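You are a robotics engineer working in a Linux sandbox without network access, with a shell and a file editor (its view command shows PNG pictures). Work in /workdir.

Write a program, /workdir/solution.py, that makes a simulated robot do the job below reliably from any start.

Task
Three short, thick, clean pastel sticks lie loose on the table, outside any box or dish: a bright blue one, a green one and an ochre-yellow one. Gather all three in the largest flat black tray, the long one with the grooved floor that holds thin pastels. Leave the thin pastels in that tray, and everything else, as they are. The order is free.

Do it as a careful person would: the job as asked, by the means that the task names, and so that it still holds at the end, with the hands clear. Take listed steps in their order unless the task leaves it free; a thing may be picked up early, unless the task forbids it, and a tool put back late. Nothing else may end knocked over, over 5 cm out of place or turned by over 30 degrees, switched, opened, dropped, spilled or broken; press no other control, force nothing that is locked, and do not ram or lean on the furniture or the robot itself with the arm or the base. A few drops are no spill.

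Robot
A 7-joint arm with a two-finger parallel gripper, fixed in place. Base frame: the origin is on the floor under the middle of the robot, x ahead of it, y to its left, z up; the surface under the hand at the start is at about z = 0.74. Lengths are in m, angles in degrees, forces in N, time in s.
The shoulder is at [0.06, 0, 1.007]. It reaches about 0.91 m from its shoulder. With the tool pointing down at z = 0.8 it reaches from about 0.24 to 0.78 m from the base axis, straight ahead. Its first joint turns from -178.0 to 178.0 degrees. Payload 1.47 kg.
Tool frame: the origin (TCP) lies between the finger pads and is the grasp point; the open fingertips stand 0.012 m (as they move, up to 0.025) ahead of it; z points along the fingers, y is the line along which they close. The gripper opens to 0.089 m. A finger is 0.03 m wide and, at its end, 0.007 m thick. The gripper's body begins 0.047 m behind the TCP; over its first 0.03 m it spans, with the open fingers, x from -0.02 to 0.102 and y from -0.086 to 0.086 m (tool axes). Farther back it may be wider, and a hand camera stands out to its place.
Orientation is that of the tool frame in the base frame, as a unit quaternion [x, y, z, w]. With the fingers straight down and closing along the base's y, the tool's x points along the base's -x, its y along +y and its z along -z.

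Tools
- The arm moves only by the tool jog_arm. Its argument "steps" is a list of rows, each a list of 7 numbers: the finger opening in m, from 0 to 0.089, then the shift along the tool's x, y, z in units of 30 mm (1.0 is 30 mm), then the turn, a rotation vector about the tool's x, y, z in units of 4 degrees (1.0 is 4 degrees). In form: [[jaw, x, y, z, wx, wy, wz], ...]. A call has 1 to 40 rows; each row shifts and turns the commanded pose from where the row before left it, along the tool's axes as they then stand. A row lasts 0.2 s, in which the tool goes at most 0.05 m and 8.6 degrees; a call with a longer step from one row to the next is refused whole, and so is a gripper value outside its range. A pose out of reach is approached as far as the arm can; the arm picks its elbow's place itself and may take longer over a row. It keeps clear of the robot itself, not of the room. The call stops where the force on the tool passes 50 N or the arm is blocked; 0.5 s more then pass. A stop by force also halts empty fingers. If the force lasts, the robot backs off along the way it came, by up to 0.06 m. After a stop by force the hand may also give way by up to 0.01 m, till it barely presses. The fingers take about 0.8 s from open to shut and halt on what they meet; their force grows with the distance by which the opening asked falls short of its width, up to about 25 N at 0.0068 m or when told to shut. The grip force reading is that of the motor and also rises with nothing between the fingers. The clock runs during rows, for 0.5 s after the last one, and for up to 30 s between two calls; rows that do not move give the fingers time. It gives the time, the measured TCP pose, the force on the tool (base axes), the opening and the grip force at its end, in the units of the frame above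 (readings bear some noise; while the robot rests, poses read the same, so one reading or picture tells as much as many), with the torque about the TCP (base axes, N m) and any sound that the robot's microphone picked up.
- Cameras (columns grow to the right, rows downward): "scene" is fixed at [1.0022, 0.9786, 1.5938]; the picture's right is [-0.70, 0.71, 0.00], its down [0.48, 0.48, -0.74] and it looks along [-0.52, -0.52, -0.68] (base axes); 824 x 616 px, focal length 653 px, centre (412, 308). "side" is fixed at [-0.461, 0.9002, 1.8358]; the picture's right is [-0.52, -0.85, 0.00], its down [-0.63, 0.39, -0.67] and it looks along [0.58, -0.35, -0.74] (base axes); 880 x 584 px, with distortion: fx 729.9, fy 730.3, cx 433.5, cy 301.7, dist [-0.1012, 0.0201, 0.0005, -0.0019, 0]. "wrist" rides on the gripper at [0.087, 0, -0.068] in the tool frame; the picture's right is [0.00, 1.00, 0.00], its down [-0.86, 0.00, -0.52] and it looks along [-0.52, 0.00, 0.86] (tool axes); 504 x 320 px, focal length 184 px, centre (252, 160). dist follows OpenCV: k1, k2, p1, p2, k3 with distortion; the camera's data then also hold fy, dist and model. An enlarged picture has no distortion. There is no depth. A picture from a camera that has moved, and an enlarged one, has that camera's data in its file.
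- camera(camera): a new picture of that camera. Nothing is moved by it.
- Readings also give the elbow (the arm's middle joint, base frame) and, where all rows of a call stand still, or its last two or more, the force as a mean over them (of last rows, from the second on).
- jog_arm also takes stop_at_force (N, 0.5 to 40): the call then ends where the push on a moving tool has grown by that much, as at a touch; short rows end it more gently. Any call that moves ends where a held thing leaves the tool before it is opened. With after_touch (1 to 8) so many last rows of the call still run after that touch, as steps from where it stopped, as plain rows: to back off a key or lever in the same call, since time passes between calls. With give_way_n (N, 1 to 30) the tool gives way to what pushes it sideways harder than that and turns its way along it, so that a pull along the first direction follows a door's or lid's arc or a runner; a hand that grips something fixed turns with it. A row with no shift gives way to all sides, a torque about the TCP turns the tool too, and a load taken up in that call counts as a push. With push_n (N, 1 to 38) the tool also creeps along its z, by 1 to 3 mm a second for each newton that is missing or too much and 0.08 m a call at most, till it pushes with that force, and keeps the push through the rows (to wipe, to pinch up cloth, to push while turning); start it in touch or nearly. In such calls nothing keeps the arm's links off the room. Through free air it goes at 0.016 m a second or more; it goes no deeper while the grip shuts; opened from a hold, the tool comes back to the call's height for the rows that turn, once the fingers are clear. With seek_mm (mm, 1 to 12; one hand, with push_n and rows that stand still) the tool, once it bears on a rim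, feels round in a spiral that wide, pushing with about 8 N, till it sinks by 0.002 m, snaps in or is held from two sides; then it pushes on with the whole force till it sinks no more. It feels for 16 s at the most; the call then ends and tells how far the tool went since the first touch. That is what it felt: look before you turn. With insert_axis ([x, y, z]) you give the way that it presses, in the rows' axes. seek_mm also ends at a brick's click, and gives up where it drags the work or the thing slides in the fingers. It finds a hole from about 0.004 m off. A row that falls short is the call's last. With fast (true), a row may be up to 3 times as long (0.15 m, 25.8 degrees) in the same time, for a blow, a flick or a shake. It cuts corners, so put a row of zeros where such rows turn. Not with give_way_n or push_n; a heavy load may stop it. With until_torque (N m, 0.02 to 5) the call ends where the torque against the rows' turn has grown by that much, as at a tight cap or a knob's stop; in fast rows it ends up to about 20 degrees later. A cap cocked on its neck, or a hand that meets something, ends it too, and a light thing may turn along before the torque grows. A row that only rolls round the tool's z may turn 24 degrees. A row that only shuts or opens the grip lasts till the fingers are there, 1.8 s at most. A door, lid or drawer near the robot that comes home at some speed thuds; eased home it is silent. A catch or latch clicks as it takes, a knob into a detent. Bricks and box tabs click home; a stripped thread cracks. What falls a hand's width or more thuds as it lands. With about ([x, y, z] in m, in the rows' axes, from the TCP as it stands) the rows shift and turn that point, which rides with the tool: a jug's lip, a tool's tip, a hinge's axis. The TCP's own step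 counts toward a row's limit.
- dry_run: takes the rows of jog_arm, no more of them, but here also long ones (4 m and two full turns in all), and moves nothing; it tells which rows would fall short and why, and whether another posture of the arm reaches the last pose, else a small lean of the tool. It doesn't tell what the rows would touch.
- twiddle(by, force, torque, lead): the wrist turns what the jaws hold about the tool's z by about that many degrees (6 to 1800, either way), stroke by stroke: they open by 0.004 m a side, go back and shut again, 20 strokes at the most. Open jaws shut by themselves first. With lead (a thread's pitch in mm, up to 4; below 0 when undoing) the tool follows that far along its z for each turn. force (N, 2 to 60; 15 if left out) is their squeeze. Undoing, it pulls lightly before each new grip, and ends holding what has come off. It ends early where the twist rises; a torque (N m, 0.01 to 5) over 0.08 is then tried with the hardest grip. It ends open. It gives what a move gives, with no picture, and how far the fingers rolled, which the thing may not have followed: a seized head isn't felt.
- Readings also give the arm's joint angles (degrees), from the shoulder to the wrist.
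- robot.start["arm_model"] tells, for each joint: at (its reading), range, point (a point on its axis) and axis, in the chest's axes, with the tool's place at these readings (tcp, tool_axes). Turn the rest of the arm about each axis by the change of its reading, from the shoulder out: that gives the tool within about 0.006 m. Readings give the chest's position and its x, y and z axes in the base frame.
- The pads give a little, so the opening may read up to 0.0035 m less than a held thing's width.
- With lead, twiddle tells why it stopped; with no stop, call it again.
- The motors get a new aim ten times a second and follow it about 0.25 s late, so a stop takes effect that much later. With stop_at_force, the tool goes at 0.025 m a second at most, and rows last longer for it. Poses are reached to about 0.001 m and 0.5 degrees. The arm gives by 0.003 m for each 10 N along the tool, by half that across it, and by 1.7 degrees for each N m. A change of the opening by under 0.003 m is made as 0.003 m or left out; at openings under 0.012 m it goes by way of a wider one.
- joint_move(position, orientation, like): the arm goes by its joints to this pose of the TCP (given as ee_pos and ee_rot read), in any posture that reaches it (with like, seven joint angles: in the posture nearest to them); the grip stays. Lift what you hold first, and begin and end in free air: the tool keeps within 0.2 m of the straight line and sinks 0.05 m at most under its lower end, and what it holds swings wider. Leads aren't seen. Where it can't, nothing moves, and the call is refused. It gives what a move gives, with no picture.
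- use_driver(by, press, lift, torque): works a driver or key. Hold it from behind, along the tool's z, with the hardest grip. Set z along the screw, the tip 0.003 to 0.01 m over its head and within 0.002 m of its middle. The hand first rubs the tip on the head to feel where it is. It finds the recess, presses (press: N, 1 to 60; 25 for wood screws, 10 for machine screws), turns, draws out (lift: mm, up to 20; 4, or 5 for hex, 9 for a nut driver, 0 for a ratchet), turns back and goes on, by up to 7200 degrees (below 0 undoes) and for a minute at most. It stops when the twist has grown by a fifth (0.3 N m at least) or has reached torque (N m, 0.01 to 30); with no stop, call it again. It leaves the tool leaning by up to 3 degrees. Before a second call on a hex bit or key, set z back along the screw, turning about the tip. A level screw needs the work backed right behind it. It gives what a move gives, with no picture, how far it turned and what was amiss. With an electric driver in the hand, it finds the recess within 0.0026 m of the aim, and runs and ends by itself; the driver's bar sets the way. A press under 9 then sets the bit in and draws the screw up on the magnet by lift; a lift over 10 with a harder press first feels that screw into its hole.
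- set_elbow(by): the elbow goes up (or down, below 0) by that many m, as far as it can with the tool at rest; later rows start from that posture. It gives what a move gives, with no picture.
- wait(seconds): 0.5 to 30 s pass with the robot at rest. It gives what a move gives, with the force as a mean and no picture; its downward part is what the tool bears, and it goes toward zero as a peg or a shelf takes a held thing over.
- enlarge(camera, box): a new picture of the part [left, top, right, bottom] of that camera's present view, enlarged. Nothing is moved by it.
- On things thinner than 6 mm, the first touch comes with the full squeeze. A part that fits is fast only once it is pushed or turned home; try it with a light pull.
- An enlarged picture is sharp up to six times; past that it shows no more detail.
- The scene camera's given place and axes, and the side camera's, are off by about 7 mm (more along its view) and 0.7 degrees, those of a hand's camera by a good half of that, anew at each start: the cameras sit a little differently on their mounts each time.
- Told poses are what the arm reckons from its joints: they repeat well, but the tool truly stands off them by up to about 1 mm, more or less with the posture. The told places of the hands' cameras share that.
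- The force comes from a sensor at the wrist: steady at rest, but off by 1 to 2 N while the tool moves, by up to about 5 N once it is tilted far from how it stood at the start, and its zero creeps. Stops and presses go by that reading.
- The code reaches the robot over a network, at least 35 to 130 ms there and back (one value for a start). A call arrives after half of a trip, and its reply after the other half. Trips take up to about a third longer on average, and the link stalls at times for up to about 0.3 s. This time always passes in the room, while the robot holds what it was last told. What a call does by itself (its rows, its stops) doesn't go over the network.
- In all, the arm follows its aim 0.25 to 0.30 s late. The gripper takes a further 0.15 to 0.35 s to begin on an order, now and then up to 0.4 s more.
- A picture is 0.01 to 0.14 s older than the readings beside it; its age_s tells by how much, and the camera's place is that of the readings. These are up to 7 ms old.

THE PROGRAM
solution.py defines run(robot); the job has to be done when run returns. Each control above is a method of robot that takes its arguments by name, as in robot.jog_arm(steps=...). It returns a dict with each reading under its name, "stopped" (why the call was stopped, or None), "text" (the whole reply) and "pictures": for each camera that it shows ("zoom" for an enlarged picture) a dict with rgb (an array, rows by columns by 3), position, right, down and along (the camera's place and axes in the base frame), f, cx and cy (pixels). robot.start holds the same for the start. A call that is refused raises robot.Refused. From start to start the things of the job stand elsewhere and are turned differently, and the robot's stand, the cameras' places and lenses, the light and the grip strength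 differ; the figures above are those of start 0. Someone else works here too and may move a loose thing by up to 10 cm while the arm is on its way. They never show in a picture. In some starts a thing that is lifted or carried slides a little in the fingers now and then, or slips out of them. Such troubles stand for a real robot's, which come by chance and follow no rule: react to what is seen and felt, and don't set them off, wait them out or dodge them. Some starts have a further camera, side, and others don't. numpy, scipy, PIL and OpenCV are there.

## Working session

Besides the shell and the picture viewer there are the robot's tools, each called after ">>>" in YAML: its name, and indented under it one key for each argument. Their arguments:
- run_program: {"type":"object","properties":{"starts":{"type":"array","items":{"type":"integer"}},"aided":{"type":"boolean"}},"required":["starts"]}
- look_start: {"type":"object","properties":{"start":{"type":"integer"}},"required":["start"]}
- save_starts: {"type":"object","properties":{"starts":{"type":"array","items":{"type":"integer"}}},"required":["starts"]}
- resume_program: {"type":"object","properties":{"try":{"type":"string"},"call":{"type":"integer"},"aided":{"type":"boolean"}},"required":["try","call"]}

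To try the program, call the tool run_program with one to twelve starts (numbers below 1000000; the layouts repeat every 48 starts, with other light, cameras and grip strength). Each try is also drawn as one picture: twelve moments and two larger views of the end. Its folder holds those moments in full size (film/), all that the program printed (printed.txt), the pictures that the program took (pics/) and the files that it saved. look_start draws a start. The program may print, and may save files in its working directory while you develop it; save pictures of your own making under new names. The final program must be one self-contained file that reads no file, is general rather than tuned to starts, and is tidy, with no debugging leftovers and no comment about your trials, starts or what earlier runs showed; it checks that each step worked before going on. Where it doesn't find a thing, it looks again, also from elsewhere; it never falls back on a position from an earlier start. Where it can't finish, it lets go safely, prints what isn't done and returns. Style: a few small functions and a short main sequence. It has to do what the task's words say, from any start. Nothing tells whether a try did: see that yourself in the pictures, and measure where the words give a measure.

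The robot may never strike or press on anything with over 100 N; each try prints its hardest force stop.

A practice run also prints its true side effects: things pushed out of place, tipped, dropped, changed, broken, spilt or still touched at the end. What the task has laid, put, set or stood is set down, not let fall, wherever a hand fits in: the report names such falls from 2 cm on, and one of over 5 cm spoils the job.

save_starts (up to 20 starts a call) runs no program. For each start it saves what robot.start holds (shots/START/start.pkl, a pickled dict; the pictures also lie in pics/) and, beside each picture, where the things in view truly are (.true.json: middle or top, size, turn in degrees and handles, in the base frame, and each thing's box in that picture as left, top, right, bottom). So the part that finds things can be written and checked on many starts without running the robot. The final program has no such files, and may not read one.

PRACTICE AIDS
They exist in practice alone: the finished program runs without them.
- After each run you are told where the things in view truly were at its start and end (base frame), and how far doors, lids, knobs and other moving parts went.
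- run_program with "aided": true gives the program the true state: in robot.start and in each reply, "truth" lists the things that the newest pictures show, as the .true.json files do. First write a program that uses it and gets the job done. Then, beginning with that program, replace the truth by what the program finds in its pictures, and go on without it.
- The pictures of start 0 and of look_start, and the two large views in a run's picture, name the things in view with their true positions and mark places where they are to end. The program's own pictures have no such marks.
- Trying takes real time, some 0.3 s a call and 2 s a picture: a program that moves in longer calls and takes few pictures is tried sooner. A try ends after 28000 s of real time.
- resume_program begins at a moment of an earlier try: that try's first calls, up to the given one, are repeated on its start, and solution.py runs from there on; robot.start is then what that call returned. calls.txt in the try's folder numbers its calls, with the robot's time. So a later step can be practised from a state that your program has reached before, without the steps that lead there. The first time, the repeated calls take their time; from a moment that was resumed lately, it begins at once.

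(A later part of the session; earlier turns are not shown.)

```bash
cd /workdir; cat > summ.py <<'E'
import pickle,json,glob,numpy as np
for i in sorted(int(p.split('/')[1]) for p in glob.glob('shots/*')):
    s=pickle.load(open(f'shots/{i}/start.pkl','rb'))
    th={}
    for f in glob.glob(f'shots/{i}/pics/*.true.json'):
        for t in json.load(open(f))['things']:
            th[(t['name'],tuple(t.get('centre',t.get('top'))))]=t
    print(i,s['ee_pos'],s['ee_rot'],list(s['pictures']),s['chest position'],s['pictures']['scene']['position'],s['pictures']['scene']['f'],s['pictures']['wrist']['f'],s['pictures']['scene'].get('dist'),s['pictures']['wrist'].get('dist'))
    for (n,c),t in sorted(th.items()):
        if 'stick' in n or 'pastel' in n: print('    ',n,c,t['size'],t['yaw'])
    print('    others:',[ (n,c) for (n,c) in sorted(th) if not('stick' in n or 'pastel' in n)])
E
python3 summ.py
```

```text
0 [0.1365, 0.3525, 0.976] [0.001, 1.0, 0.0, 0.0] ['scene', 'wrist', 'side'] [-0.0, 0.0002, 1.0072] [1.0022 0.9786 1.5938] 653.1 183.6 None None
     slotted pastel tray (0.746, 0.381, 0.752) [0.23, 0.444] -91.0
     soft half stick (0.031, 0.654, 0.747) [0.038, 0.014, 0.014] 4.0
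     soft half stick (0.111, 0.773, 0.747) [0.038, 0.014, 0.014] -103.0
     soft half stick (0.278, 0.688, 0.747) [0.038, 0.014, 0.014] -89.0
    others: [('bristle brush', (0.25, 0.51, 0.746)), ('electric pencil sharpener', (0.335, 0.315, 0.801)), ('sanding paddle', (0.192, 0.54, 0.743)), ('shavings tray', (0.322, 0.315, 0.765)), ('water bowl', (0.375, 0.555, 0.771))]
1 [0.2784, -0.247, 0.9955] [0.001, 1.0, 0.0, 0.0] ['scene', 'wrist', 'side'] [0.0001, -0.0001, 1.007] [ 1.3306 -0.2777  1.4442] 734.9 183.6 None None
     hard pastel (0.314, -0.603, 0.751) [0.049, 0.007, 0.007] -91.0
     hard pastel (0.326, -0.564, 0.751) [0.04, 0.007, 0.007] -91.0
     hard pastel (0.337, -0.565, 0.751) [0.045, 0.007, 0.007] -91.0
     hard pastel (0.439, -0.586, 0.751) [0.092, 0.007, 0.007] -91.0
     slotted pastel tray (0.381, -0.746, 0.752) [0.23, 0.444] 179.0
     soft half stick (0.633, -0.069, 0.747) [0.038, 0.014, 0.014] -108.0
     soft half stick (0.764, -0.071, 0.747) [0.038, 0.014, 0.014] 25.0
     soft half stick (0.846, -0.097, 0.747) [0.038, 0.014, 0.014] -119.0
    others: [('bristle brush', (0.51, -0.25, 0.746)), ('electric pencil sharpener', (0.315, -0.335, 0.801)), ('electric pencil sharpener cord', (0.146, -0.55, 0.748)), ('sanding paddle', (0.54, -0.192, 0.743)), ('shavings tray', (0.315, -0.322, 0.765)), ('water bowl', (0.555, -0.375, 0.771))]
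2 [-0.0437, 0.4698, 0.9605] [0.0, 1.0, 0.0, 0.0] ['scene', 'wrist', 'side'] [-0.0001, -0.0, 1.007] [1.0775 0.5117 1.7114] 528.7 183.6 None None
     slotted pastel tray (0.746, 0.381, 0.752) [0.23, 0.444] -90.0
     soft half stick (-0.012, 0.647, 0.747) [0.038, 0.014, 0.014] 62.0
     soft half stick (0.066, 0.798, 0.747) [0.038, 0.014, 0.014] -116.0
     soft half stick (0.092, 0.639, 0.747) [0.038, 0.014, 0.014] 44.0
    others: [('bristle brush', (0.25, 0.51, 0.746)), ('electric pencil sharpener', (0.335, 0.315, 0.801)), ('sanding paddle', (0.192, 0.54, 0.743))]
3 [0.4538, 0.0054, 0.9971] [0.0, 1.0, -0.001, 0.0] ['scene', 'wrist', 'side'] [0.0002, 0.0, 1.0071] [ 0.884  -0.987   1.6751] 650.1 183.6 None None
     slotted pastel tray (0.381, -0.746, 0.752) [0.23, 0.444] 179.0
     soft half stick (0.642, -0.007, 0.747) [0.038, 0.014, 0.014] 117.0
     soft half stick (0.698, -0.121, 0.747) [0.038, 0.014, 0.014] 65.0
     soft half stick (0.792, 0.019, 0.747) [0.038, 0.014, 0.014] 163.0
    others: [('bristle brush', (0.51, -0.25, 0.746)), ('electric pencil sharpener', (0.315, -0.335, 0.801)), ('sanding paddle', (0.54, -0.192, 0.743)), ('shavings tray', (0.315, -0.322, 0.765))]
4 [-0.036, 0.4185, 0.9895] [-0.001, 1.0, -0.001, 0.001] ['scene', 'wrist', 'side'] [0.0, 0.0001, 1.007] [1.1405 1.0058 1.4775] 780.3 183.6 None None
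     slotted pastel tray (0.796, 0.381, 0.752) [0.23, 0.444] -90.0
     soft half stick (0.091, 0.528, 0.747) [0.038, 0.014, 0.014] 99.0
     soft half stick (0.139, 0.502, 0.747) [0.038, 0.014, 0.014] 79.0
     soft half stick (0.569, 0.72, 0.747) [0.038, 0.014, 0.014] 104.0
    others: [('bristle brush', (0.3, 0.51, 0.746)), ('sanding paddle', (0.242, 0.54, 0.743))]
5 [0.1766, 0.3515, 0.9694] [0.0, 1.0, 0.0, 0.0] ['scene', 'wrist', 'side'] [-0.0001, -0.0001, 1.0071] [-0.2204  1.032   1.4278] 642.9 183.6 None None
     hard pastel (0.564, 0.326, 0.751) [0.04, 0.007, 0.007] -1.0
     hard pastel (0.565, 0.337, 0.751) [0.045, 0.007, 0.007] -1.0
     slotted pastel tray (0.746, 0.381, 0.752) [0.23, 0.444] -91.0
     soft half stick (-0.012, 0.698, 0.747) [0.038, 0.014, 0.014] 79.0
     soft half stick (0.104, 0.502, 0.747) [0.038, 0.014, 0.014] -174.0
     soft half stick (0.104, 0.546, 0.747) [0.038, 0.014, 0.014] -71.0
    others: [('bristle brush', (0.25, 0.51, 0.746)), ('electric pencil sharpener', (0.335, 0.315, 0.801)), ('eraser', (0.35, 0.685, 0.746)), ('sanding paddle', (0.192, 0.54, 0.743)), ('shavings tray', (0.322, 0.315, 0.765)), ('water bowl', (0.375, 0.555, 0.771))]
6 [0.4557, -0.2024, 1.0051] [0.001, 1.0, 0.0, 0.0] ['scene', 'wrist', 'side'] [-0.0, 0.0, 1.007] [0.8537 0.2369 1.5602] 563.7 183.6 None None
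     slotted pastel tray (0.381, -0.746, 0.752) [0.23, 0.444] 179.0
     soft half stick (0.624, -0.066, 0.747) [0.038, 0.014, 0.014] -155.0
     soft half stick (0.802, -0.056, 0.747) [0.038, 0.014, 0.014] 69.0
     soft half stick (0.884, -0.115, 0.747) [0.038, 0.014, 0.014] 60.0
    others: [('bristle brush', (0.51, -0.25, 0.746)), ('electric pencil sharpener', (0.315, -0.335, 0.801)), ('eraser', (0.685, -0.35, 0.746)), ('pencil pot', (0.695, -0.432, 0.788)), ('sanding paddle', (0.54, -0.192, 0.743)), ('shavings tray', (0.315, -0.322, 0.765)), ('water bowl', (0.555, -0.375, 0.771))]
7 [0.3421, 0.3307, 0.9978] [0.001, 1.0, 0.0, 0.0] ['scene', 'wrist', 'side'] [0.0001, -0.0, 1.007] [0.8381 1.5849 1.6469] 833.9 183.6 None None
     hard pastel (0.564, 0.326, 0.751) [0.04, 0.007, 0.007] -1.0
     hard pastel (0.565, 0.337, 0.751) [0.045, 0.007, 0.007] -1.0
     hard pastel (0.586, 0.439, 0.751) [0.092, 0.007, 0.007] -1.0
     hard pastel (0.587, 0.45, 0.751) [0.093, 0.007, 0.007] -1.0
     hard pastel (0.603, 0.314, 0.751) [0.049, 0.007, 0.007] -1.0
     hard pastel (0.604, 0.418, 0.756) [0.096, 0.007, 0.007] 178.0
     hard pastel (0.607, 0.429, 0.757) [0.094, 0.007, 0.007] 177.0
     slotted pastel tray (0.746, 0.381, 0.752) [0.23, 0.444] -91.0
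     soft half stick (0.07, 0.837, 0.747) [0.038, 0.014, 0.014] -85.0
     soft half stick (0.071, 0.594, 0.747) [0.038, 0.014, 0.014] 35.0
     soft half stick (0.135, 0.514, 0.747) [0.038, 0.014, 0.014] -111.0
    others: [('bristle brush', (0.25, 0.51, 0.746)), ('electric pencil sharpener', (0.335, 0.315, 0.801)), ('sanding paddle', (0.192, 0.54, 0.743)), ('shavings tray', (0.322, 0.315, 0.765)), ('water bowl', (0.375, 0.555, 0.771))]
8 [-0.1188, 0.4283, 0.9317] [0.0, 1.0, 0.0, 0.0] ['scene', 'wrist', 'side'] [-0.0001, 0.0, 1.0071] [0.2947 1.3126 1.5347] 729.5 183.6 None None
     slotted pastel tray (0.746, 0.381, 0.752) [0.23, 0.444] -90.0
     soft half stick (0.027, 0.727, 0.747) [0.038, 0.014, 0.014] 34.0
     soft half stick (0.13, 0.811, 0.747) [0.038, 0.014, 0.014] 33.0
     soft half stick (0.235, 0.69, 0.747) [0.038, 0.014, 0.014] 113.0
    others: [('bristle brush', (0.25, 0.51, 0.746)), ('sanding paddle', (0.192, 0.54, 0.743))]
9 [0.0858, 0.3911, 0.9877] [-0.001, 1.0, -0.001, 0.0] ['scene', 'wrist', 'side'] [0.0, -0.0001, 1.007] [0.9378 0.887  1.7165] 644.1 183.6 None None
     slotted pastel tray (0.746, 0.381, 0.752) [0.23, 0.444] -91.0
     soft half stick (0.038, 0.774, 0.747) [0.038, 0.014, 0.014] -77.0
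     soft half stick (0.092, 0.843, 0.747) [0.038, 0.014, 0.014] 18.0
     soft half stick (0.125, 0.61, 0.747) [0.038, 0.014, 0.014] 8.0
    others: [('bristle brush', (0.25, 0.51, 0.746)), ('electric pencil sharpener', (0.335, 0.315, 0.801)), ('sanding paddle', (0.192, 0.54, 0.743)), ('shavings tray', (0.322, 0.315, 0.765)), ('water bowl', (0.375, 0.555, 0.771))]
10 [0.313, 0.2464, 0.9321] [0.001, 1.0, 0.0, 0.0] ['scene', 'wrist', 'side'] [-0.0, 0.0001, 1.007] [-0.4249  0.595   1.4058] 690.7 183.6 None None
     hard pastel (0.564, 0.326, 0.751) [0.04, 0.007, 0.007] 0.0
     hard pastel (0.565, 0.337, 0.751) [0.045, 0.007, 0.007] 0.0
     hard pastel (0.586, 0.439, 0.751) [0.092, 0.007, 0.007] 0.0
     hard pastel (0.587, 0.45, 0.751) [0.093, 0.007, 0.007] 0.0
     hard pastel (0.603, 0.314, 0.751) [0.049, 0.007, 0.007] 0.0
     hard pastel (0.604, 0.418, 0.756) [0.096, 0.007, 0.007] 178.0
     slotted pastel tray (0.746, 0.381, 0.752) [0.23, 0.444] -90.0
     soft half stick (0.024, 0.533, 0.747) [0.038, 0.014, 0.014] 112.0
     soft half stick (0.084, 0.65, 0.747) [0.038, 0.014, 0.014] -42.0
     soft half stick (0.126, 0.757, 0.747) [0.038, 0.014, 0.014] -146.0
    others: [('bristle brush', (0.25, 0.51, 0.746)), ('electric pencil sharpener', (0.335, 0.315, 0.801)), ('electric pencil sharpener cord', (0.55, 0.146, 0.748)), ('sanding paddle', (0.192, 0.54, 0.743)), ('shavings tray', (0.322, 0.315, 0.765)), ('water bowl', (0.375, 0.555, 0.771))]
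11 [0.2952, 0.3222, 0.9623] [0.0, 1.0, 0.0, 0.0] ['scene', 'wrist', 'side'] [0.0, -0.0, 1.0069] [1.0574 1.0084 1.4951] 661.0 183.6 None None
     hard pastel (0.564, 0.326, 0.751) [0.04, 0.007, 0.007] -1.0
     hard pastel (0.565, 0.337, 0.751) [0.045, 0.007, 0.007] -1.0
     hard pastel (0.586, 0.439, 0.751) [0.092, 0.007, 0.007] -1.0
     hard pastel (0.587, 0.45, 0.751) [0.093, 0.007, 0.007] -1.0
     hard pastel (0.603, 0.314, 0.751) [0.049, 0.007, 0.007] -1.0
     hard pastel (0.604, 0.418, 0.756) [0.096, 0.007, 0.007] 178.0
     slotted pastel tray (0.746, 0.381, 0.752) [0.23, 0.444] -91.0
     soft half stick (0.054, 0.632, 0.747) [0.038, 0.014, 0.014] -128.0
     soft half stick (0.069, 0.683, 0.747) [0.038, 0.014, 0.014] 164.0
     soft half stick (0.153, 0.753, 0.747) [0.038, 0.014, 0.014] -99.0
    others: [('bristle brush', (0.25, 0.51, 0.746)), ('electric pencil sharpener', (0.335, 0.315, 0.801)), ('electric pencil sharpener cord', (0.55, 0.146, 0.748)), ('sanding paddle', (0.192, 0.54, 0.743)), ('shavings tray', (0.322, 0.315, 0.765)), ('water bowl', (0.375, 0.555, 0.771))]
12 [0.0202, 0.4202, 0.9882] [0.0, 1.0, 0.0, 0.0] ['scene', 'wrist', 'side'] [0.0, -0.0001, 1.0069] [0.6691 1.1382 1.6   ] 731.2 183.6 None None
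     slotted pastel tray (0.746, 0.431, 0.752) [0.23, 0.444] -91.0
     soft half stick (0.08, 0.533, 0.747) [0.038, 0.014, 0.014] 157.0
     soft half stick (0.135, 0.601, 0.747) [0.038, 0.014, 0.014] 133.0
     soft half stick (0.226, 0.716, 0.747) [0.038, 0.014, 0.014] -52.0
    others: [('bristle brush', (0.25, 0.56, 0.746)), ('electric pencil sharpener', (0.335, 0.365, 0.801)), ('sanding paddle', (0.192, 0.59, 0.743)), ('shavings tray', (0.322, 0.365, 0.765))]
13 [0.0239, 0.3608, 0.9961] [0.001, 1.0, -0.001, 0.001] ['scene', 'wrist', 'side'] [-0.0, -0.0, 1.0068] [-0.0446  1.02    1.59  ] 588.3 183.6 None None
     slotted pastel tray (0.746, 0.381, 0.752) [0.23, 0.444] -91.0
     soft half stick (0.05, 0.673, 0.747) [0.038, 0.014, 0.014] 138.0
     soft half stick (0.082, 0.792, 0.747) [0.038, 0.014, 0.014] -173.0
     soft half stick (0.139, 0.812, 0.747) [0.038, 0.014, 0.014] -165.0
    others: [('bristle brush', (0.25, 0.51, 0.746)), ('electric pencil sharpener', (0.335, 0.315, 0.801)), ('sanding paddle', (0.192, 0.54, 0.743)), ('shavings tray', (0.322, 0.315, 0.765))]
14 [0.3654, 0.2342, 0.9488] [0.001, 1.0, 0.0, 0.0] ['scene', 'wrist', 'side'] [0.0001, -0.0001, 1.007] [0.8281 1.043  1.7007] 605.2 183.6 None None
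     hard pastel (0.564, 0.376, 0.751) [0.04, 0.007, 0.007] -1.0
     hard pastel (0.565, 0.387, 0.751) [0.045, 0.007, 0.007] -1.0
     hard pastel (0.586, 0.489, 0.751) [0.092, 0.007, 0.007] -1.0
     hard pastel (0.587, 0.5, 0.751) [0.093, 0.007, 0.007] -1.0
     hard pastel (0.603, 0.364, 0.751) [0.049, 0.007, 0.007] -1.0
     hard pastel (0.604, 0.468, 0.756) [0.096, 0.007, 0.007] 178.0
     hard pastel (0.607, 0.479, 0.757) [0.094, 0.007, 0.007] 177.0
     hard pastel (0.637, 0.436, 0.758) [0.059, 0.004, 0.004] -88.0
     slotted pastel tray (0.746, 0.431, 0.752) [0.23, 0.444] -91.0
     soft half stick (0.035, 0.854, 0.747) [0.038, 0.014, 0.014] 150.0
     soft half stick (0.048, 0.717, 0.747) [0.038, 0.014, 0.014] 42.0
     soft half stick (0.123, 0.74, 0.747) [0.038, 0.014, 0.014] 90.0
    others: [('bristle brush', (0.25, 0.56, 0.746)), ('electric pencil sharpener', (0.335, 0.365, 0.801)), ('electric pencil sharpener cord', (0.55, 0.196, 0.748)), ('shavings tray', (0.322, 0.365, 0.765))]
15 [0.0322, 0.3904, 0.952] [0.0, 1.0, 0.0, 0.0] ['scene', 'wrist', 'side'] [0.0, 0.0, 1.0069] [0.5565 1.0444 1.6978] 649.4 183.6 None None
     slotted pastel tray (0.746, 0.381, 0.752) [0.23, 0.444] -91.0
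     soft half stick (0.04, 0.668, 0.747) [0.038, 0.014, 0.014] 43.0
     soft half stick (0.064, 0.718, 0.747) [0.038, 0.014, 0.014] -172.0
     soft half stick (0.278, 0.688, 0.747) [0.038, 0.014, 0.014] -89.0
    others: [('bristle brush', (0.25, 0.51, 0.746)), ('electric pencil sharpener', (0.335, 0.315, 0.801)), ('sanding paddle', (0.192, 0.54, 0.743)), ('shavings tray', (0.322, 0.315, 0.765)), ('water bowl', (0.375, 0.555, 0.771))]
16 [0.1914, 0.3117, 0.939] [0.0, 1.0, 0.0, 0.0] ['scene', 'wrist', 'side'] [-0.0001, -0.0, 1.0069] [1.125  0.5045 1.6724] 520.0 183.6 None None
     slotted pastel tray (0.796, 0.381, 0.752) [0.23, 0.444] -90.0
     soft half stick (0.078, 0.607, 0.747) [0.038, 0.014, 0.014] -32.0
     soft half stick (0.129, 0.558, 0.747) [0.038, 0.014, 0.014] 163.0
     soft half stick (0.183, 0.499, 0.747) [0.038, 0.014, 0.014] 112.0
    others: [('bristle brush', (0.3, 0.51, 0.746)), ('electric pencil sharpener', (0.385, 0.315, 0.801)), ('sanding paddle', (0.242, 0.54, 0.743)), ('shavings tray', (0.372, 0.315, 0.765)), ('water bowl', (0.425, 0.555, 0.771))]
17 [0.0468, 0.5114, 0.9381] [0.0, 1.0, 0.0, 0.0] ['scene', 'wrist', 'side'] [0.0001, 0.0, 1.0068] [1.213  0.7281 1.4895] 673.3 183.6 None None
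     slotted pastel tray (0.746, 0.381, 0.752) [0.23, 0.444] -91.0
     soft half stick (0.059, 0.546, 0.747) [0.038, 0.014, 0.014] -1.0
     soft half stick (0.147, 0.703, 0.747) [0.038, 0.014, 0.014] -114.0
     soft half stick (0.148, 0.649, 0.747) [0.038, 0.014, 0.014] 134.0
    others: [('bristle brush', (0.25, 0.51, 0.746)), ('electric pencil sharpener', (0.335, 0.315, 0.801)), ('eraser', (0.35, 0.685, 0.746)), ('sanding paddle', (0.192, 0.54, 0.743)), ('water bowl', (0.375, 0.555, 0.771))]
18 [0.049, 0.3977, 0.936] [0.0, 1.0, 0.0, 0.0] ['scene', 'wrist', 'side'] [-0.0001, 0.0001, 1.0069] [-0.2282  0.9067  1.5393] 575.7 183.6 None None
     slotted pastel tray (0.746, 0.381, 0.752) [0.23, 0.444] -91.0
     soft half stick (-0.007, 0.713, 0.747) [0.038, 0.014, 0.014] 38.0
     soft half stick (0.121, 0.597, 0.747) [0.038, 0.014, 0.014] -137.0
     soft half stick (0.132, 0.48, 0.747) [0.038, 0.014, 0.014] 50.0
    others: [('bristle brush', (0.25, 0.51, 0.746)), ('electric pencil sharpener', (0.335, 0.315, 0.801)), ('sanding paddle', (0.192, 0.54, 0.743)), ('shavings tray', (0.322, 0.315, 0.765)), ('water bowl', (0.375, 0.555, 0.771))]
19 [0.4592, 0.2738, 0.9747] [0.0, 1.0, 0.0, 0.001] ['scene', 'wrist', 'side'] [-0.0002, -0.0001, 1.0071] [0.9735 1.0358 1.5218] 634.0 183.6 None None
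     hard pastel (0.564, 0.326, 0.751) [0.04, 0.007, 0.007] -1.0
     hard pastel (0.565, 0.337, 0.751) [0.045, 0.007, 0.007] -1.0
     hard pastel (0.586, 0.439, 0.751) [0.092, 0.007, 0.007] -1.0
     hard pastel (0.587, 0.45, 0.751) [0.093, 0.007, 0.007] -1.0
     hard pastel (0.587, 0.462, 0.751) [0.092, 0.007, 0.007] -1.0
     hard pastel (0.603, 0.314, 0.751) [0.049, 0.007, 0.007] -1.0
     hard pastel (0.604, 0.418, 0.756) [0.096, 0.007, 0.007] 178.0
< truncated lines 156-157 >
...0.758) [0.059, 0.004, 0.004] -88.0
     slotted pastel tray (0.746, 0.381, 0.752) [0.23, 0.444] -91.0
     soft half stick (0.063, 0.532, 0.747) [0.038, 0.014, 0.014] -122.0
     soft half stick (0.081, 0.73, 0.747) [0.038, 0.014, 0.014] 169.0
     soft half stick (0.144, 0.693, 0.747) [0.038, 0.014, 0.014] -69.0
    others: [('electric pencil sharpener', (0.335, 0.315, 0.801)), ('electric pencil sharpener cord', (0.55, 0.146, 0.748)), ('shavings tray', (0.322, 0.315, 0.765))]
20 [0.2085, -0.4529, 1.0181] [0.001, 1.0, -0.001, 0.0] ['scene', 'wrist', 'side'] [0.0001, -0.0, 1.0069] [ 1.2269 -0.5921  1.6248] 696.2 183.6 None None
     hard pastel (0.313, -0.706, 0.751) [0.037, 0.007, 0.007] -91.0
     hard pastel (0.314, -0.603, 0.751) [0.049, 0.007, 0.007] -91.0
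     hard pastel (0.326, -0.564, 0.751) [0.04, 0.007, 0.007] -91.0
     hard pastel (0.336, -0.694, 0.751) [0.092, 0.007, 0.007] -91.0
     hard pastel (0.337, -0.565, 0.751) [0.045, 0.007, 0.007] -91.0
     hard pastel (0.386, -0.637, 0.758) [0.059, 0.004, 0.004] -178.0
     hard pastel (0.418, -0.604, 0.756) [0.096, 0.007, 0.007] 88.0
     hard pastel (0.429, -0.607, 0.757) [0.094, 0.007, 0.007] 87.0
     hard pastel (0.439, -0.586, 0.751) [0.092, 0.007, 0.007] -91.0
     slotted pastel tray (0.381, -0.746, 0.752) [0.23, 0.444] 179.0
     soft half stick (0.524, -0.071, 0.747) [0.038, 0.014, 0.014] 0.0
     soft half stick (0.661, -0.502, 0.747) [0.038, 0.014, 0.014] 170.0
     soft half stick (0.834, -0.134, 0.747) [0.038, 0.014, 0.014] 42.0
    others: [('electric pencil sharpener', (0.315, -0.335, 0.801)), ('electric pencil sharpener cord', (0.146, -0.55, 0.748)), ('shavings tray', (0.315, -0.322, 0.765))]
21 [-0.1397, 0.4029, 1.0331] [0.001, 1.0, -0.001, 0.0] ['scene', 'wrist', 'side'] [0.0001, 0.0, 1.0069] [1.0092 0.9883 1.6416] 638.0 183.6 None None
     slotted pastel tray (0.746, 0.381, 0.752) [0.23, 0.444] -91.0
     soft half stick (0.035, 0.735, 0.747) [0.038, 0.014, 0.014] 171.0
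     soft half stick (0.08, 0.549, 0.747) [0.038, 0.014, 0.014] 95.0
     soft half stick (0.114, 0.852, 0.747) [0.038, 0.014, 0.014] -47.0
    others: []
22 [0.085, 0.4584, 0.9678] [0.001, 1.0, 0.0, 0.0] ['scene', 'wrist', 'side'] [-0.0, -0.0, 1.0069] [-0.1414  0.44    1.6723] 597.7 183.6 None None
     slotted pastel tray (0.746, 0.381, 0.752) [0.23, 0.444] -91.0
     soft half stick (0.093, 0.572, 0.747) [0.038, 0.014, 0.014] -177.0
     soft half stick (0.127, 0.76, 0.747) [0.038, 0.014, 0.014] -164.0
     soft half stick (0.138, 0.647, 0.747) [0.038, 0.014, 0.014] -125.0
    others: [('bristle brush', (0.25, 0.51, 0.746)), ('electric pencil sharpener', (0.335, 0.315, 0.801)), ('eraser', (0.35, 0.685, 0.746)), ('sanding paddle', (0.192, 0.54, 0.743)), ('shavings tray', (0.322, 0.315, 0.765)), ('water bowl', (0.375, 0.555, 0.771))]
23 [0.4268, 0.3209, 1.0213] [0.0, 1.0, 0.0, 0.0] ['scene', 'wrist', 'side'] [0.0, -0.0001, 1.0069] [-0.2614  0.555   1.6353] 624.5 183.6 None None
     hard pastel (0.564, 0.326, 0.751) [0.04, 0.007, 0.007] -1.0
     hard pastel (0.565, 0.337, 0.751) [0.045, 0.007, 0.007] -1.0
     hard pastel (0.586, 0.439, 0.751) [0.092, 0.007, 0.007] -1.0
     hard pastel (0.587, 0.45, 0.751) [0.093, 0.007, 0.007] -1.0
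     hard pastel (0.587, 0.462, 0.751) [0.092, 0.007, 0.007] -1.0
     hard pastel (0.603, 0.314, 0.751) [0.049, 0.007, 0.007] -1.0
     hard pastel (0.604, 0.418, 0.756) [0.096, 0.007, 0.007] 178.0
     hard pastel (0.607, 0.429, 0.757) [0.094, 0.007, 0.007] 177.0
     hard pastel (0.637, 0.386, 0.758) [0.059, 0.004, 0.004] -88.0
     slotted pastel tray (0.746, 0.381, 0.752) [0.23, 0.444] -91.0
     soft half stick (0.013, 0.62, 0.747) [0.038, 0.014, 0.014] 102.0
     soft half stick (0.024, 0.567, 0.747) [0.038, 0.014, 0.014] -118.0
     soft half stick (0.098, 0.798, 0.747) [0.038, 0.014, 0.014] -146.0
    others: [('electric pencil sharpener', (0.335, 0.315, 0.801)), ('sharpener feeler', (0.335, 0.315, 0.821)), ('shavings tray', (0.322, 0.315, 0.765))]
24 [0.4008, 0.3535, 1.0383] [0.0, 1.0, 0.001, 0.0] ['scene', 'wrist', 'side'] [-0.0001, 0.0002, 1.007] [0.6895 1.1061 1.7004] 609.3 183.6 None None
     hard pastel (0.564, 0.376, 0.751) [0.04, 0.007, 0.007] -1.0
     hard pastel (0.565, 0.387, 0.751) [0.045, 0.007, 0.007] -1.0
     hard pastel (0.586, 0.489, 0.751) [0.092, 0.007, 0.007] -1.0
     hard pastel (0.587, 0.5, 0.751) [0.093, 0.007, 0.007] -1.0
     hard pastel (0.603, 0.364, 0.751) [0.049, 0.007, 0.007] -1.0
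     hard pastel (0.604, 0.468, 0.756) [0.096, 0.007, 0.007] 178.0
     hard pastel (0.607, 0.479, 0.757) [0.094, 0.007, 0.007] 177.0
     slotted pastel tray (0.746, 0.431, 0.752) [0.23, 0.444] -91.0
     soft half stick (0.055, 0.845, 0.747) [0.038, 0.014, 0.014] 28.0
     soft half stick (0.123, 0.699, 0.747) [0.038, 0.014, 0.014] -31.0
     soft half stick (0.251, 0.693, 0.747) [0.038, 0.014, 0.014] 177.0
    others: [('electric pencil sharpener', (0.335, 0.365, 0.801)), ('electric pencil sharpener cord', (0.55, 0.196, 0.748)), ('sharpener feeler', (0.335, 0.365, 0.821)), ('shavings tray', (0.322, 0.365, 0.765)), ('water bowl', (0.375, 0.605, 0.771))]
25 [0.317, 0.3415, 0.981] [0.0, 1.0, 0.0, 0.0] ['scene', 'wrist', 'side'] [-0.0001, 0.0002, 1.007] [1.1577 1.0739 1.418 ] 652.7 183.6 None None
     hard pastel (0.614, 0.326, 0.751) [0.04, 0.007, 0.007] -1.0
     hard pastel (0.615, 0.337, 0.751) [0.045, 0.007, 0.007] -1.0
     hard pastel (0.636, 0.439, 0.751) [0.092, 0.007, 0.007] -1.0
     hard pastel (0.637, 0.45, 0.751) [0.093, 0.007, 0.007] -1.0
     hard pastel (0.637, 0.462, 0.751) [0.092, 0.007, 0.007] -1.0
     hard pastel (0.653, 0.314, 0.751) [0.049, 0.007, 0.007] -1.0
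     hard pastel (0.654, 0.418, 0.756) [0.096, 0.007, 0.007] 178.0
     slotted pastel tray (0.796, 0.381, 0.752) [0.23, 0.444] -91.0
     soft half stick (0.131, 0.596, 0.747) [0.038, 0.014, 0.014] 35.0
     soft half stick (0.184, 0.775, 0.747) [0.038, 0.014, 0.014] 59.0
     soft half stick (0.568, 0.64, 0.747) [0.038, 0.014, 0.014] -121.0
    others: [('bristle brush', (0.3, 0.51, 0.746)), ('electric pencil sharpener', (0.385, 0.315, 0.801)), ('sanding paddle', (0.242, 0.54, 0.743)), ('shavings tray', (0.372, 0.315, 0.765)), ('water bowl', (0.425, 0.555, 0.771))]
26 [0.4608, 0.0443, 0.9868] [0.001, 1.0, 0.0, 0.0] ['scene', 'wrist', 'side'] [0.0, -0.0, 1.0069] [ 1.3719 -0.3824  1.4596] 707.1 183.6 None None
     slotted pastel tray (0.381, -0.746, 0.752) [0.23, 0.444] 179.0
     soft half stick (0.689, -0.062, 0.747) [0.038, 0.014, 0.014] 19.0
     soft half stick (0.785, -0.129, 0.747) [0.038, 0.014, 0.014] 152.0
     soft half stick (0.866, -0.065, 0.747) [0.038, 0.014, 0.014] -14.0
    others: [('bristle brush', (0.51, -0.25, 0.746)), ('electric pencil sharpener', (0.315, -0.335, 0.801)), ('sanding paddle', (0.54, -0.192, 0.743))]
27 [0.4848, -0.0149, 0.9401] [0.0, 1.0, 0.0, 0.0] ['scene', 'wrist', 'side'] [-0.0003, -0.0001, 1.007] [ 1.5127 -0.07    1.4257] 693.1 183.6 None None
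     hard pastel (0.665, -0.133, 0.751) [0.04, 0.007, 0.007] -45.0
     hard pastel (0.673, -0.125, 0.751) [0.045, 0.007, 0.007] -45.0
     hard pastel (0.684, -0.168, 0.751) [0.049, 0.007, 0.007] -45.0
     hard pastel (0.758, -0.096, 0.756) [0.096, 0.007, 0.007] 133.0
     hard pastel (0.76, -0.068, 0.751) [0.092, 0.007, 0.007] -45.0
     hard pastel (0.768, -0.09, 0.757) [0.094, 0.007, 0.007] 132.0
     hard pastel (0.769, -0.061, 0.751) [0.093, 0.007, 0.007] -45.0
     slotted pastel tray (0.832, -0.223, 0.752) [0.23, 0.444] -135.0
     soft half stick (0.438, 0.498, 0.747) [0.038, 0.014, 0.014] 161.0
     soft half stick (0.481, 0.362, 0.747) [0.038, 0.014, 0.014] 2.0
     soft half stick (0.653, 0.377, 0.747) [0.038, 0.014, 0.014] 91.0
    others: [('bristle brush', (0.573, 0.219, 0.746)), ('electric pencil sharpener', (0.495, 0.021, 0.801)), ('electric pencil sharpener cord', (0.527, -0.25, 0.748)), ('shavings tray', (0.486, 0.031, 0.765)), ('water bowl', (0.693, 0.163, 0.771))]
28 [0.0758, 0.4817, 1.0234] [0.0, 1.0, -0.001, 0.0] ['scene', 'wrist', 'side'] [-0.0001, -0.0, 1.0072] [0.4422 1.4334 1.3927] 686.7 183.6 None None
     slotted pastel tray (0.746, 0.381, 0.752) [0.23, 0.444] -91.0
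     soft half stick (0.029, 0.643, 0.747) [0.038, 0.014, 0.014] -143.0
     soft half stick (0.057, 0.858, 0.747) [0.038, 0.014, 0.014] 6.0
     soft half stick (0.501, 0.633, 0.747) [0.038, 0.014, 0.014] -127.0
    others: [('bristle brush', (0.25, 0.51, 0.746)), ('electric pencil sharpener', (0.335, 0.315, 0.801)), ('eraser', (0.35, 0.685, 0.746)), ('sanding paddle', (0.192, 0.54, 0.743)), ('shavings tray', (0.322, 0.315, 0.765)), ('water bowl', (0.375, 0.555, 0.771))]
29 [0.3191, 0.3472, 1.0061] [0.0, 1.0, 0.0, 0.0] ['scene', 'wrist', 'side'] [-0.0001, -0.0002, 1.007] [0.4874 1.0691 1.7274] 659.3 183.6 None None
     hard pastel (0.614, 0.326, 0.751) [0.04, 0.007, 0.007] -1.0
     hard pastel (0.615, 0.337, 0.751) [0.045, 0.007, 0.007] -1.0
     hard pastel (0.636, 0.439, 0.751) [0.092, 0.007, 0.007] -1.0
     hard pastel (0.637, 0.45, 0.751) [0.093, 0.007, 0.007] -1.0
     hard pastel (0.637, 0.462, 0.751) [0.092, 0.007, 0.007] -1.0
     hard pastel (0.653, 0.314, 0.751) [0.049, 0.007, 0.007] -1.0
     hard pastel (0.654, 0.418, 0.756) [0.096, 0.007, 0.007] 178.0
     slotted pastel tray (0.796, 0.381, 0.752) [0.23, 0.444] -91.0
     soft half stick (0.071, 0.762, 0.747) [0.038, 0.014, 0.014] 29.0
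     soft half stick (0.103, 0.695, 0.747) [0.038, 0.014, 0.014] -118.0
     soft half stick (0.151, 0.545, 0.747) [0.038, 0.014, 0.014] -83.0
    others: [('bristle brush', (0.3, 0.51, 0.746)), ('electric pencil sharpener', (0.385, 0.315, 0.801)), ('sanding paddle', (0.242, 0.54, 0.743)), ('shavings tray', (0.372, 0.315, 0.765)), ('water bowl', (0.425, 0.555, 0.771))]
30 [0.4152, 0.2029, 1.0326] [0.0, 1.0, -0.003, 0.0] ['scene', 'wrist', 'side'] [-0.0, 0.0, 1.0071] [0.4666 1.25   1.4983] 735.2 183.6 None None
     hard pastel (0.564, 0.326, 0.751) [0.04, 0.007, 0.007] -1.0
     hard pastel (0.565, 0.337, 0.751) [0.045, 0.007, 0.007] -1.0
     hard pastel (0.586, 0.439, 0.751) [0.092, 0.007, 0.007] -1.0
     hard pastel (0.587, 0.45, 0.751) [0.093, 0.007, 0.007] -1.0
     hard pastel (0.603, 0.314, 0.751) [0.049, 0.007, 0.007] -1.0
     hard pastel (0.604, 0.418, 0.756) [0.096, 0.007, 0.007] 178.0
     hard pastel (0.607, 0.429, 0.757) [0.094, 0.007, 0.007] 177.0
     hard pastel (0.637, 0.386, 0.758) [0.059, 0.004, 0.004] -88.0
     hard pastel (0.694, 0.336, 0.751) [0.092, 0.007, 0.007] -1.0
     slotted pastel tray (0.746, 0.381, 0.752) [0.23, 0.444] -91.0
     soft half stick (0.06, 0.557, 0.747) [0.038, 0.014, 0.014] 46.0
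     soft half stick (0.079, 0.473, 0.747) [0.038, 0.014, 0.014] 138.0
     soft half stick (0.131, 0.72, 0.747) [0.038, 0.014, 0.014] 72.0
    others: [('electric pencil sharpener', (0.335, 0.315, 0.801)), ('electric pencil sharpener cord', (0.55, 0.146, 0.748)), ('shavings tray', (0.322, 0.315, 0.765))]
31 [0.503, 0.0281, 0.9937] [0.0, 1.0, 0.0, 0.0] ['scene', 'wrist', 'side'] [-0.0, -0.0001, 1.0068] [ 0.9535 -1.0393  1.6407] 642.0 183.6 None None
     slotted pastel tray (0.381, -0.746, 0.752) [0.23, 0.444] 179.0
     soft half stick (0.568, 0.019, 0.747) [0.038, 0.014, 0.014] -2.0
     soft half stick (0.578, -0.087, 0.747) [0.038, 0.014, 0.014] 30.0
     soft half stick (0.866, -0.118, 0.747) [0.038, 0.014, 0.014] -145.0
    others: [('bristle brush', (0.51, -0.25, 0.746)), ('electric pencil sharpener', (0.315, -0.335, 0.801)), ('sanding paddle', (0.54, -0.192, 0.743))]
32 [0.3671, 0.1369, 1.0187] [-0.002, 1.0, -0.003, 0.0] ['scene', 'wrist', 'side'] [-0.0002, 0.0001, 1.007] [-0.085   1.1084  1.3781] 687.6 183.6 None None
     hard pastel (0.614, 0.326, 0.751) [0.04, 0.007, 0.007] -1.0
     hard pastel (0.615, 0.337, 0.751) [0.045, 0.007, 0.007] -1.0
     hard pastel (0.653, 0.314, 0.751) [0.049, 0.007, 0.007] -1.0
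     slotted pastel tray (0.796, 0.381, 0.752) [0.23, 0.444] -91.0
     soft half stick (0.086, 0.711, 0.747) [0.038, 0.014, 0.014] -96.0
     soft half stick (0.132, 0.697, 0.747) [0.038, 0.014, 0.014] -110.0
     soft half stick (0.168, 0.512, 0.747) [0.038, 0.014, 0.014] -9.0
    others: [('electric pencil sharpener', (0.385, 0.315, 0.801)), ('electric pencil sharpener cord', (0.6, 0.146, 0.748)), ('shavings tray', (0.372, 0.315, 0.765))]
33 [0.2407, 0.2796, 1.0176] [0.001, 1.0, -0.001, 0.0] ['scene', 'wrist', 'side'] [-0.0, 0.0, 1.0069] [-0.4111  0.4711  1.9756] 810.3 183.6 None None
     hard pastel (0.564, 0.326, 0.751) [0.04, 0.007, 0.007] -1.0
     hard pastel (0.565, 0.337, 0.751) [0.045, 0.007, 0.007] -1.0
     slotted pastel tray (0.746, 0.381, 0.752) [0.23, 0.444] -91.0
     soft half stick (-0.003, 0.658, 0.747) [0.038, 0.014, 0.014] -44.0
     soft half stick (0.087, 0.639, 0.747) [0.038, 0.014, 0.014] -4.0
     soft half stick (0.22, 0.658, 0.747) [0.038, 0.014, 0.014] -106.0
    others: [('bristle brush', (0.25, 0.51, 0.746)), ('electric pencil sharpener', (0.335, 0.315, 0.801)), ('electric pencil sharpener cord', (0.55, 0.146, 0.748)), ('sanding paddle', (0.192, 0.54, 0.743)), ('shavings tray', (0.322, 0.315, 0.765)), ('water bowl', (0.375, 0.555, 0.771))]
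34 [0.3202, -0.2217, 0.9347] [0.001, 1.0, 0.0, 0.0] ['scene', 'wrist', 'side'] [0.0001, -0.0001, 1.007] [ 1.0151 -0.9564  1.5338] 632.9 183.6 None None
     hard pastel (0.314, -0.603, 0.751) [0.049, 0.007, 0.007] -91.0
     hard pastel (0.326, -0.564, 0.751) [0.04, 0.007, 0.007] -91.0
     hard pastel (0.337, -0.565, 0.751) [0.045, 0.007, 0.007] -91.0
     hard pastel (0.439, -0.586, 0.751) [0.092, 0.007, 0.007] -91.0
     hard pastel (0.45, -0.587, 0.751) [0.093, 0.007, 0.007] -91.0
     slotted pastel tray (0.381, -0.746, 0.752) [0.23, 0.444] 179.0
     soft half stick (0.651, -0.091, 0.747) [0.038, 0.014, 0.014] 138.0
     soft half stick (0.656, 0.029, 0.747) [0.038, 0.014, 0.014] 110.0
     soft half stick (0.658, -0.15, 0.747) [0.038, 0.014, 0.014] -118.0
    others: [('bristle brush', (0.51, -0.25, 0.746)), ('electric pencil sharpener', (0.315, -0.335, 0.801)), ('electric pencil sharpener cord', (0.146, -0.55, 0.748)), ('eraser', (0.685, -0.35, 0.746)), ('sanding paddle', (0.54, -0.192, 0.743)), ('shavings tray', (0.315, -0.322, 0.765)), ('water bowl', (0.555, -0.375, 0.771))]
35 [0.0806, 0.4046, 1.0227] [0.0, 1.0, 0.0, 0.0] ['scene', 'wrist', 'side'] [0.0, -0.0001, 1.0069] [0.8594 1.0156 1.621 ] 648.8 183.6 None None
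     slotted pastel tray (0.746, 0.381, 0.752) [0.23, 0.444] -91.0
     soft half stick (0.021, 0.656, 0.747) [0.038, 0.014, 0.014] 131.0
     soft half stick (0.04, 0.59, 0.747) [0.038, 0.014, 0.014] -6.0
     soft half stick (0.511, 0.685, 0.747) [0.038, 0.014, 0.014] 153.0
    others: [('bristle brush', (0.25, 0.51, 0.746)), ('electric pencil sharpener', (0.335, 0.315, 0.801)), ('sanding paddle', (0.192, 0.54, 0.743)), ('shavings tray', (0.322, 0.315, 0.765)), ('water bowl', (0.375, 0.555, 0.771))]
```

```bash
cd /workdir; mkdir -p view; cat > mont.py <<'E'
import sys,pickle,numpy as np,cv2
cam=sys.argv[1]; ids=[int(a) for a in sys.argv[3:]]
ims=[]
for i in ids:
    s=pickle.load(open(f'shots/{i}/start.pkl','rb'))
    im=s['pictures'][cam]['rgb'][:,:,::-1].copy()
    im=cv2.resize(im,(660,int(660*im.shape[0]/im.shape[1])),interpolation=cv2.INTER_AREA)
    c=np.zeros((500,660,3),np.uint8); c[:im.shape[0]]=im[:500]
    cv2.putText(c,str(i),(5,25),0,0.9,(0,255,255),2); ims.append(c)
while len(ims)%3: ims.append(ims[0]*0)
cv2.imwrite(sys.argv[2],np.vstack([np.hstack(ims[k:k+3]) for k in range(0,len(ims),3)]))
E
python3 mont.py scene view/m1.png 1 2 4 5 7 10 20 25 27; python3 - <<'E'
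import pickle
for i in range(36):
    s=pickle.load(open(f'/workdir/shots/{i}/start.pkl','rb'))
    print(i,[(k,v['rgb'].shape[:2],round(v['f']),'D' if 'dist' in v else '') for k,v in s['pictures'].items()], s['pictures']['side']['position'].round(2))
E
```

```text
0 [('scene', (616, 824), 653, ''), ('wrist', (320, 504), 184, ''), ('side', (584, 880), 730, 'D')] [-0.46  0.9   1.84]
1 [('scene', (616, 824), 735, ''), ('wrist', (320, 504), 184, ''), ('side', (584, 880), 607, 'D')] [ 1.24 -0.93  1.42]
2 [('scene', (616, 824), 529, ''), ('wrist', (320, 504), 184, ''), ('side', (584, 880), 562, 'D')] [0.16 1.06 1.71]
3 [('scene', (616, 824), 650, ''), ('wrist', (320, 504), 184, ''), ('side', (584, 880), 480, 'D')] [0.83 0.15 1.67]
4 [('scene', (616, 824), 780, ''), ('wrist', (320, 504), 184, ''), ('side', (584, 880), 707, 'D')] [0.56 1.31 1.48]
5 [('scene', (616, 824), 643, ''), ('wrist', (320, 504), 184, ''), ('side', (584, 880), 490, 'D')] [1.18 0.46 1.6 ]
6 [('scene', (616, 824), 564, ''), ('wrist', (320, 504), 184, ''), ('side', (584, 880), 673, 'D')] [ 1.31 -0.51  1.55]
7 [('scene', (616, 824), 834, ''), ('wrist', (320, 504), 184, ''), ('side', (584, 880), 524, 'D')] [-0.17  1.06  1.45]
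8 [('scene', (616, 824), 730, ''), ('wrist', (320, 504), 184, ''), ('side', (584, 880), 597, 'D')] [-0.23  0.39  1.71]
9 [('scene', (616, 824), 644, ''), ('wrist', (320, 504), 184, ''), ('side', (584, 880), 735, 'D')] [-0.26  1.4   1.65]
10 [('scene', (616, 824), 691, ''), ('wrist', (320, 504), 184, ''), ('side', (584, 880), 640, 'D')] [0.9  1.22 1.41]
11 [('scene', (616, 824), 661, ''), ('wrist', (320, 504), 184, ''), ('side', (584, 880), 592, 'D')] [-0.09  1.05  1.49]
12 [('scene', (616, 824), 731, ''), ('wrist', (320, 504), 184, ''), ('side', (584, 880), 672, 'D')] [1.5  0.16 1.69]
13 [('scene', (616, 824), 588, ''), ('wrist', (320, 504), 184, ''), ('side', (584, 880), 631, 'D')] [1.09 1.08 1.43]
14 [('scene', (616, 824), 605, ''), ('wrist', (320, 504), 184, ''), ('side', (584, 880), 568, 'D')] [-0.4   0.73  1.41]
15 [('scene', (616, 824), 649, ''), ('wrist', (320, 504), 184, ''), ('side', (584, 880), 546, 'D')] [-0.21  0.56  1.64]
16 [('scene', (616, 824), 520, ''), ('wrist', (320, 504), 184, ''), ('side', (584, 880), 650, 'D')] [0.63 1.03 1.67]
17 [('scene', (616, 824), 673, ''), ('wrist', (320, 504), 184, ''), ('side', (584, 880), 487, 'D')] [1.2  0.11 1.49]
18 [('scene', (616, 824), 576, ''), ('wrist', (320, 504), 184, ''), ('side', (584, 880), 735, 'D')] [0.69 1.57 1.65]
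19 [('scene', (616, 824), 634, ''), ('wrist', (320, 504), 184, ''), ('side', (584, 880), 508, 'D')] [-0.09  0.63  1.71]
20 [('scene', (616, 824), 696, ''), ('wrist', (320, 504), 184, ''), ('side', (584, 880), 536, 'D')] [ 0.66 -1.17  1.62]
21 [('scene', (616, 824), 638, ''), ('wrist', (320, 504), 184, ''), ('side', (584, 880), 614, 'D')] [-0.35  0.59  1.64]
22 [('scene', (616, 824), 598, ''), ('wrist', (320, 504), 184, ''), ('side', (584, 880), 568, 'D')] [1.04 0.72 1.67]
23 [('scene', (616, 824), 624, ''), ('wrist', (320, 504), 184, ''), ('side', (584, 880), 735, 'D')] [0.88 1.27 1.94]
24 [('scene', (616, 824), 609, ''), ('wrist', (320, 504), 184, ''), ('side', (584, 880), 486, 'D')] [1.08 0.54 1.7 ]
25 [('scene', (616, 824), 653, ''), ('wrist', (320, 504), 184, ''), ('side', (584, 880), 710, 'D')] [0.21 1.31 1.43]
26 [('scene', (616, 824), 707, ''), ('wrist', (320, 504), 184, ''), ('side', (584, 880), 503, 'D')] [ 0.26 -1.28  1.46]
27 [('scene', (616, 824), 693, ''), ('wrist', (320, 504), 184, ''), ('side', (584, 880), 685, 'D')] [1.07 0.82 1.43]
28 [('scene', (616, 824), 687, ''), ('wrist', (320, 504), 184, ''), ('side', (584, 880), 511, 'D')] [1.29 0.16 1.39]
29 [('scene', (616, 824), 659, ''), ('wrist', (320, 504), 184, ''), ('side', (584, 880), 711, 'D')] [1.24 0.78 2.01]
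30 [('scene', (616, 824), 735, ''), ('wrist', (320, 504), 184, ''), ('side', (584, 880), 579, 'D')] [-0.06  0.98  1.57]
31 [('scene', (616, 824), 642, ''), ('wrist', (320, 504), 184, ''), ('side', (584, 880), 546, 'D')] [1.13 0.01 1.63]
32 [('scene', (616, 824), 688, ''), ('wrist', (320, 504), 184, ''), ('side', (584, 880), 615, 'D')] [0.9  1.23 1.38]
33 [('scene', (616, 824), 810, ''), ('wrist', (320, 504), 184, ''), ('side', (584, 880), 669, 'D')] [0.91 0.83 1.7 ]
34 [('scene', (616, 824), 633, ''), ('wrist', (320, 504), 184, ''), ('side', (584, 880), 536, 'D')] [0.82 0.04 1.72]
35 [('scene', (616, 824), 649, ''), ('wrist', (320, 504), 184, ''), ('side', (584, 880), 735, 'D')] [0.24 1.65 2.17]
```

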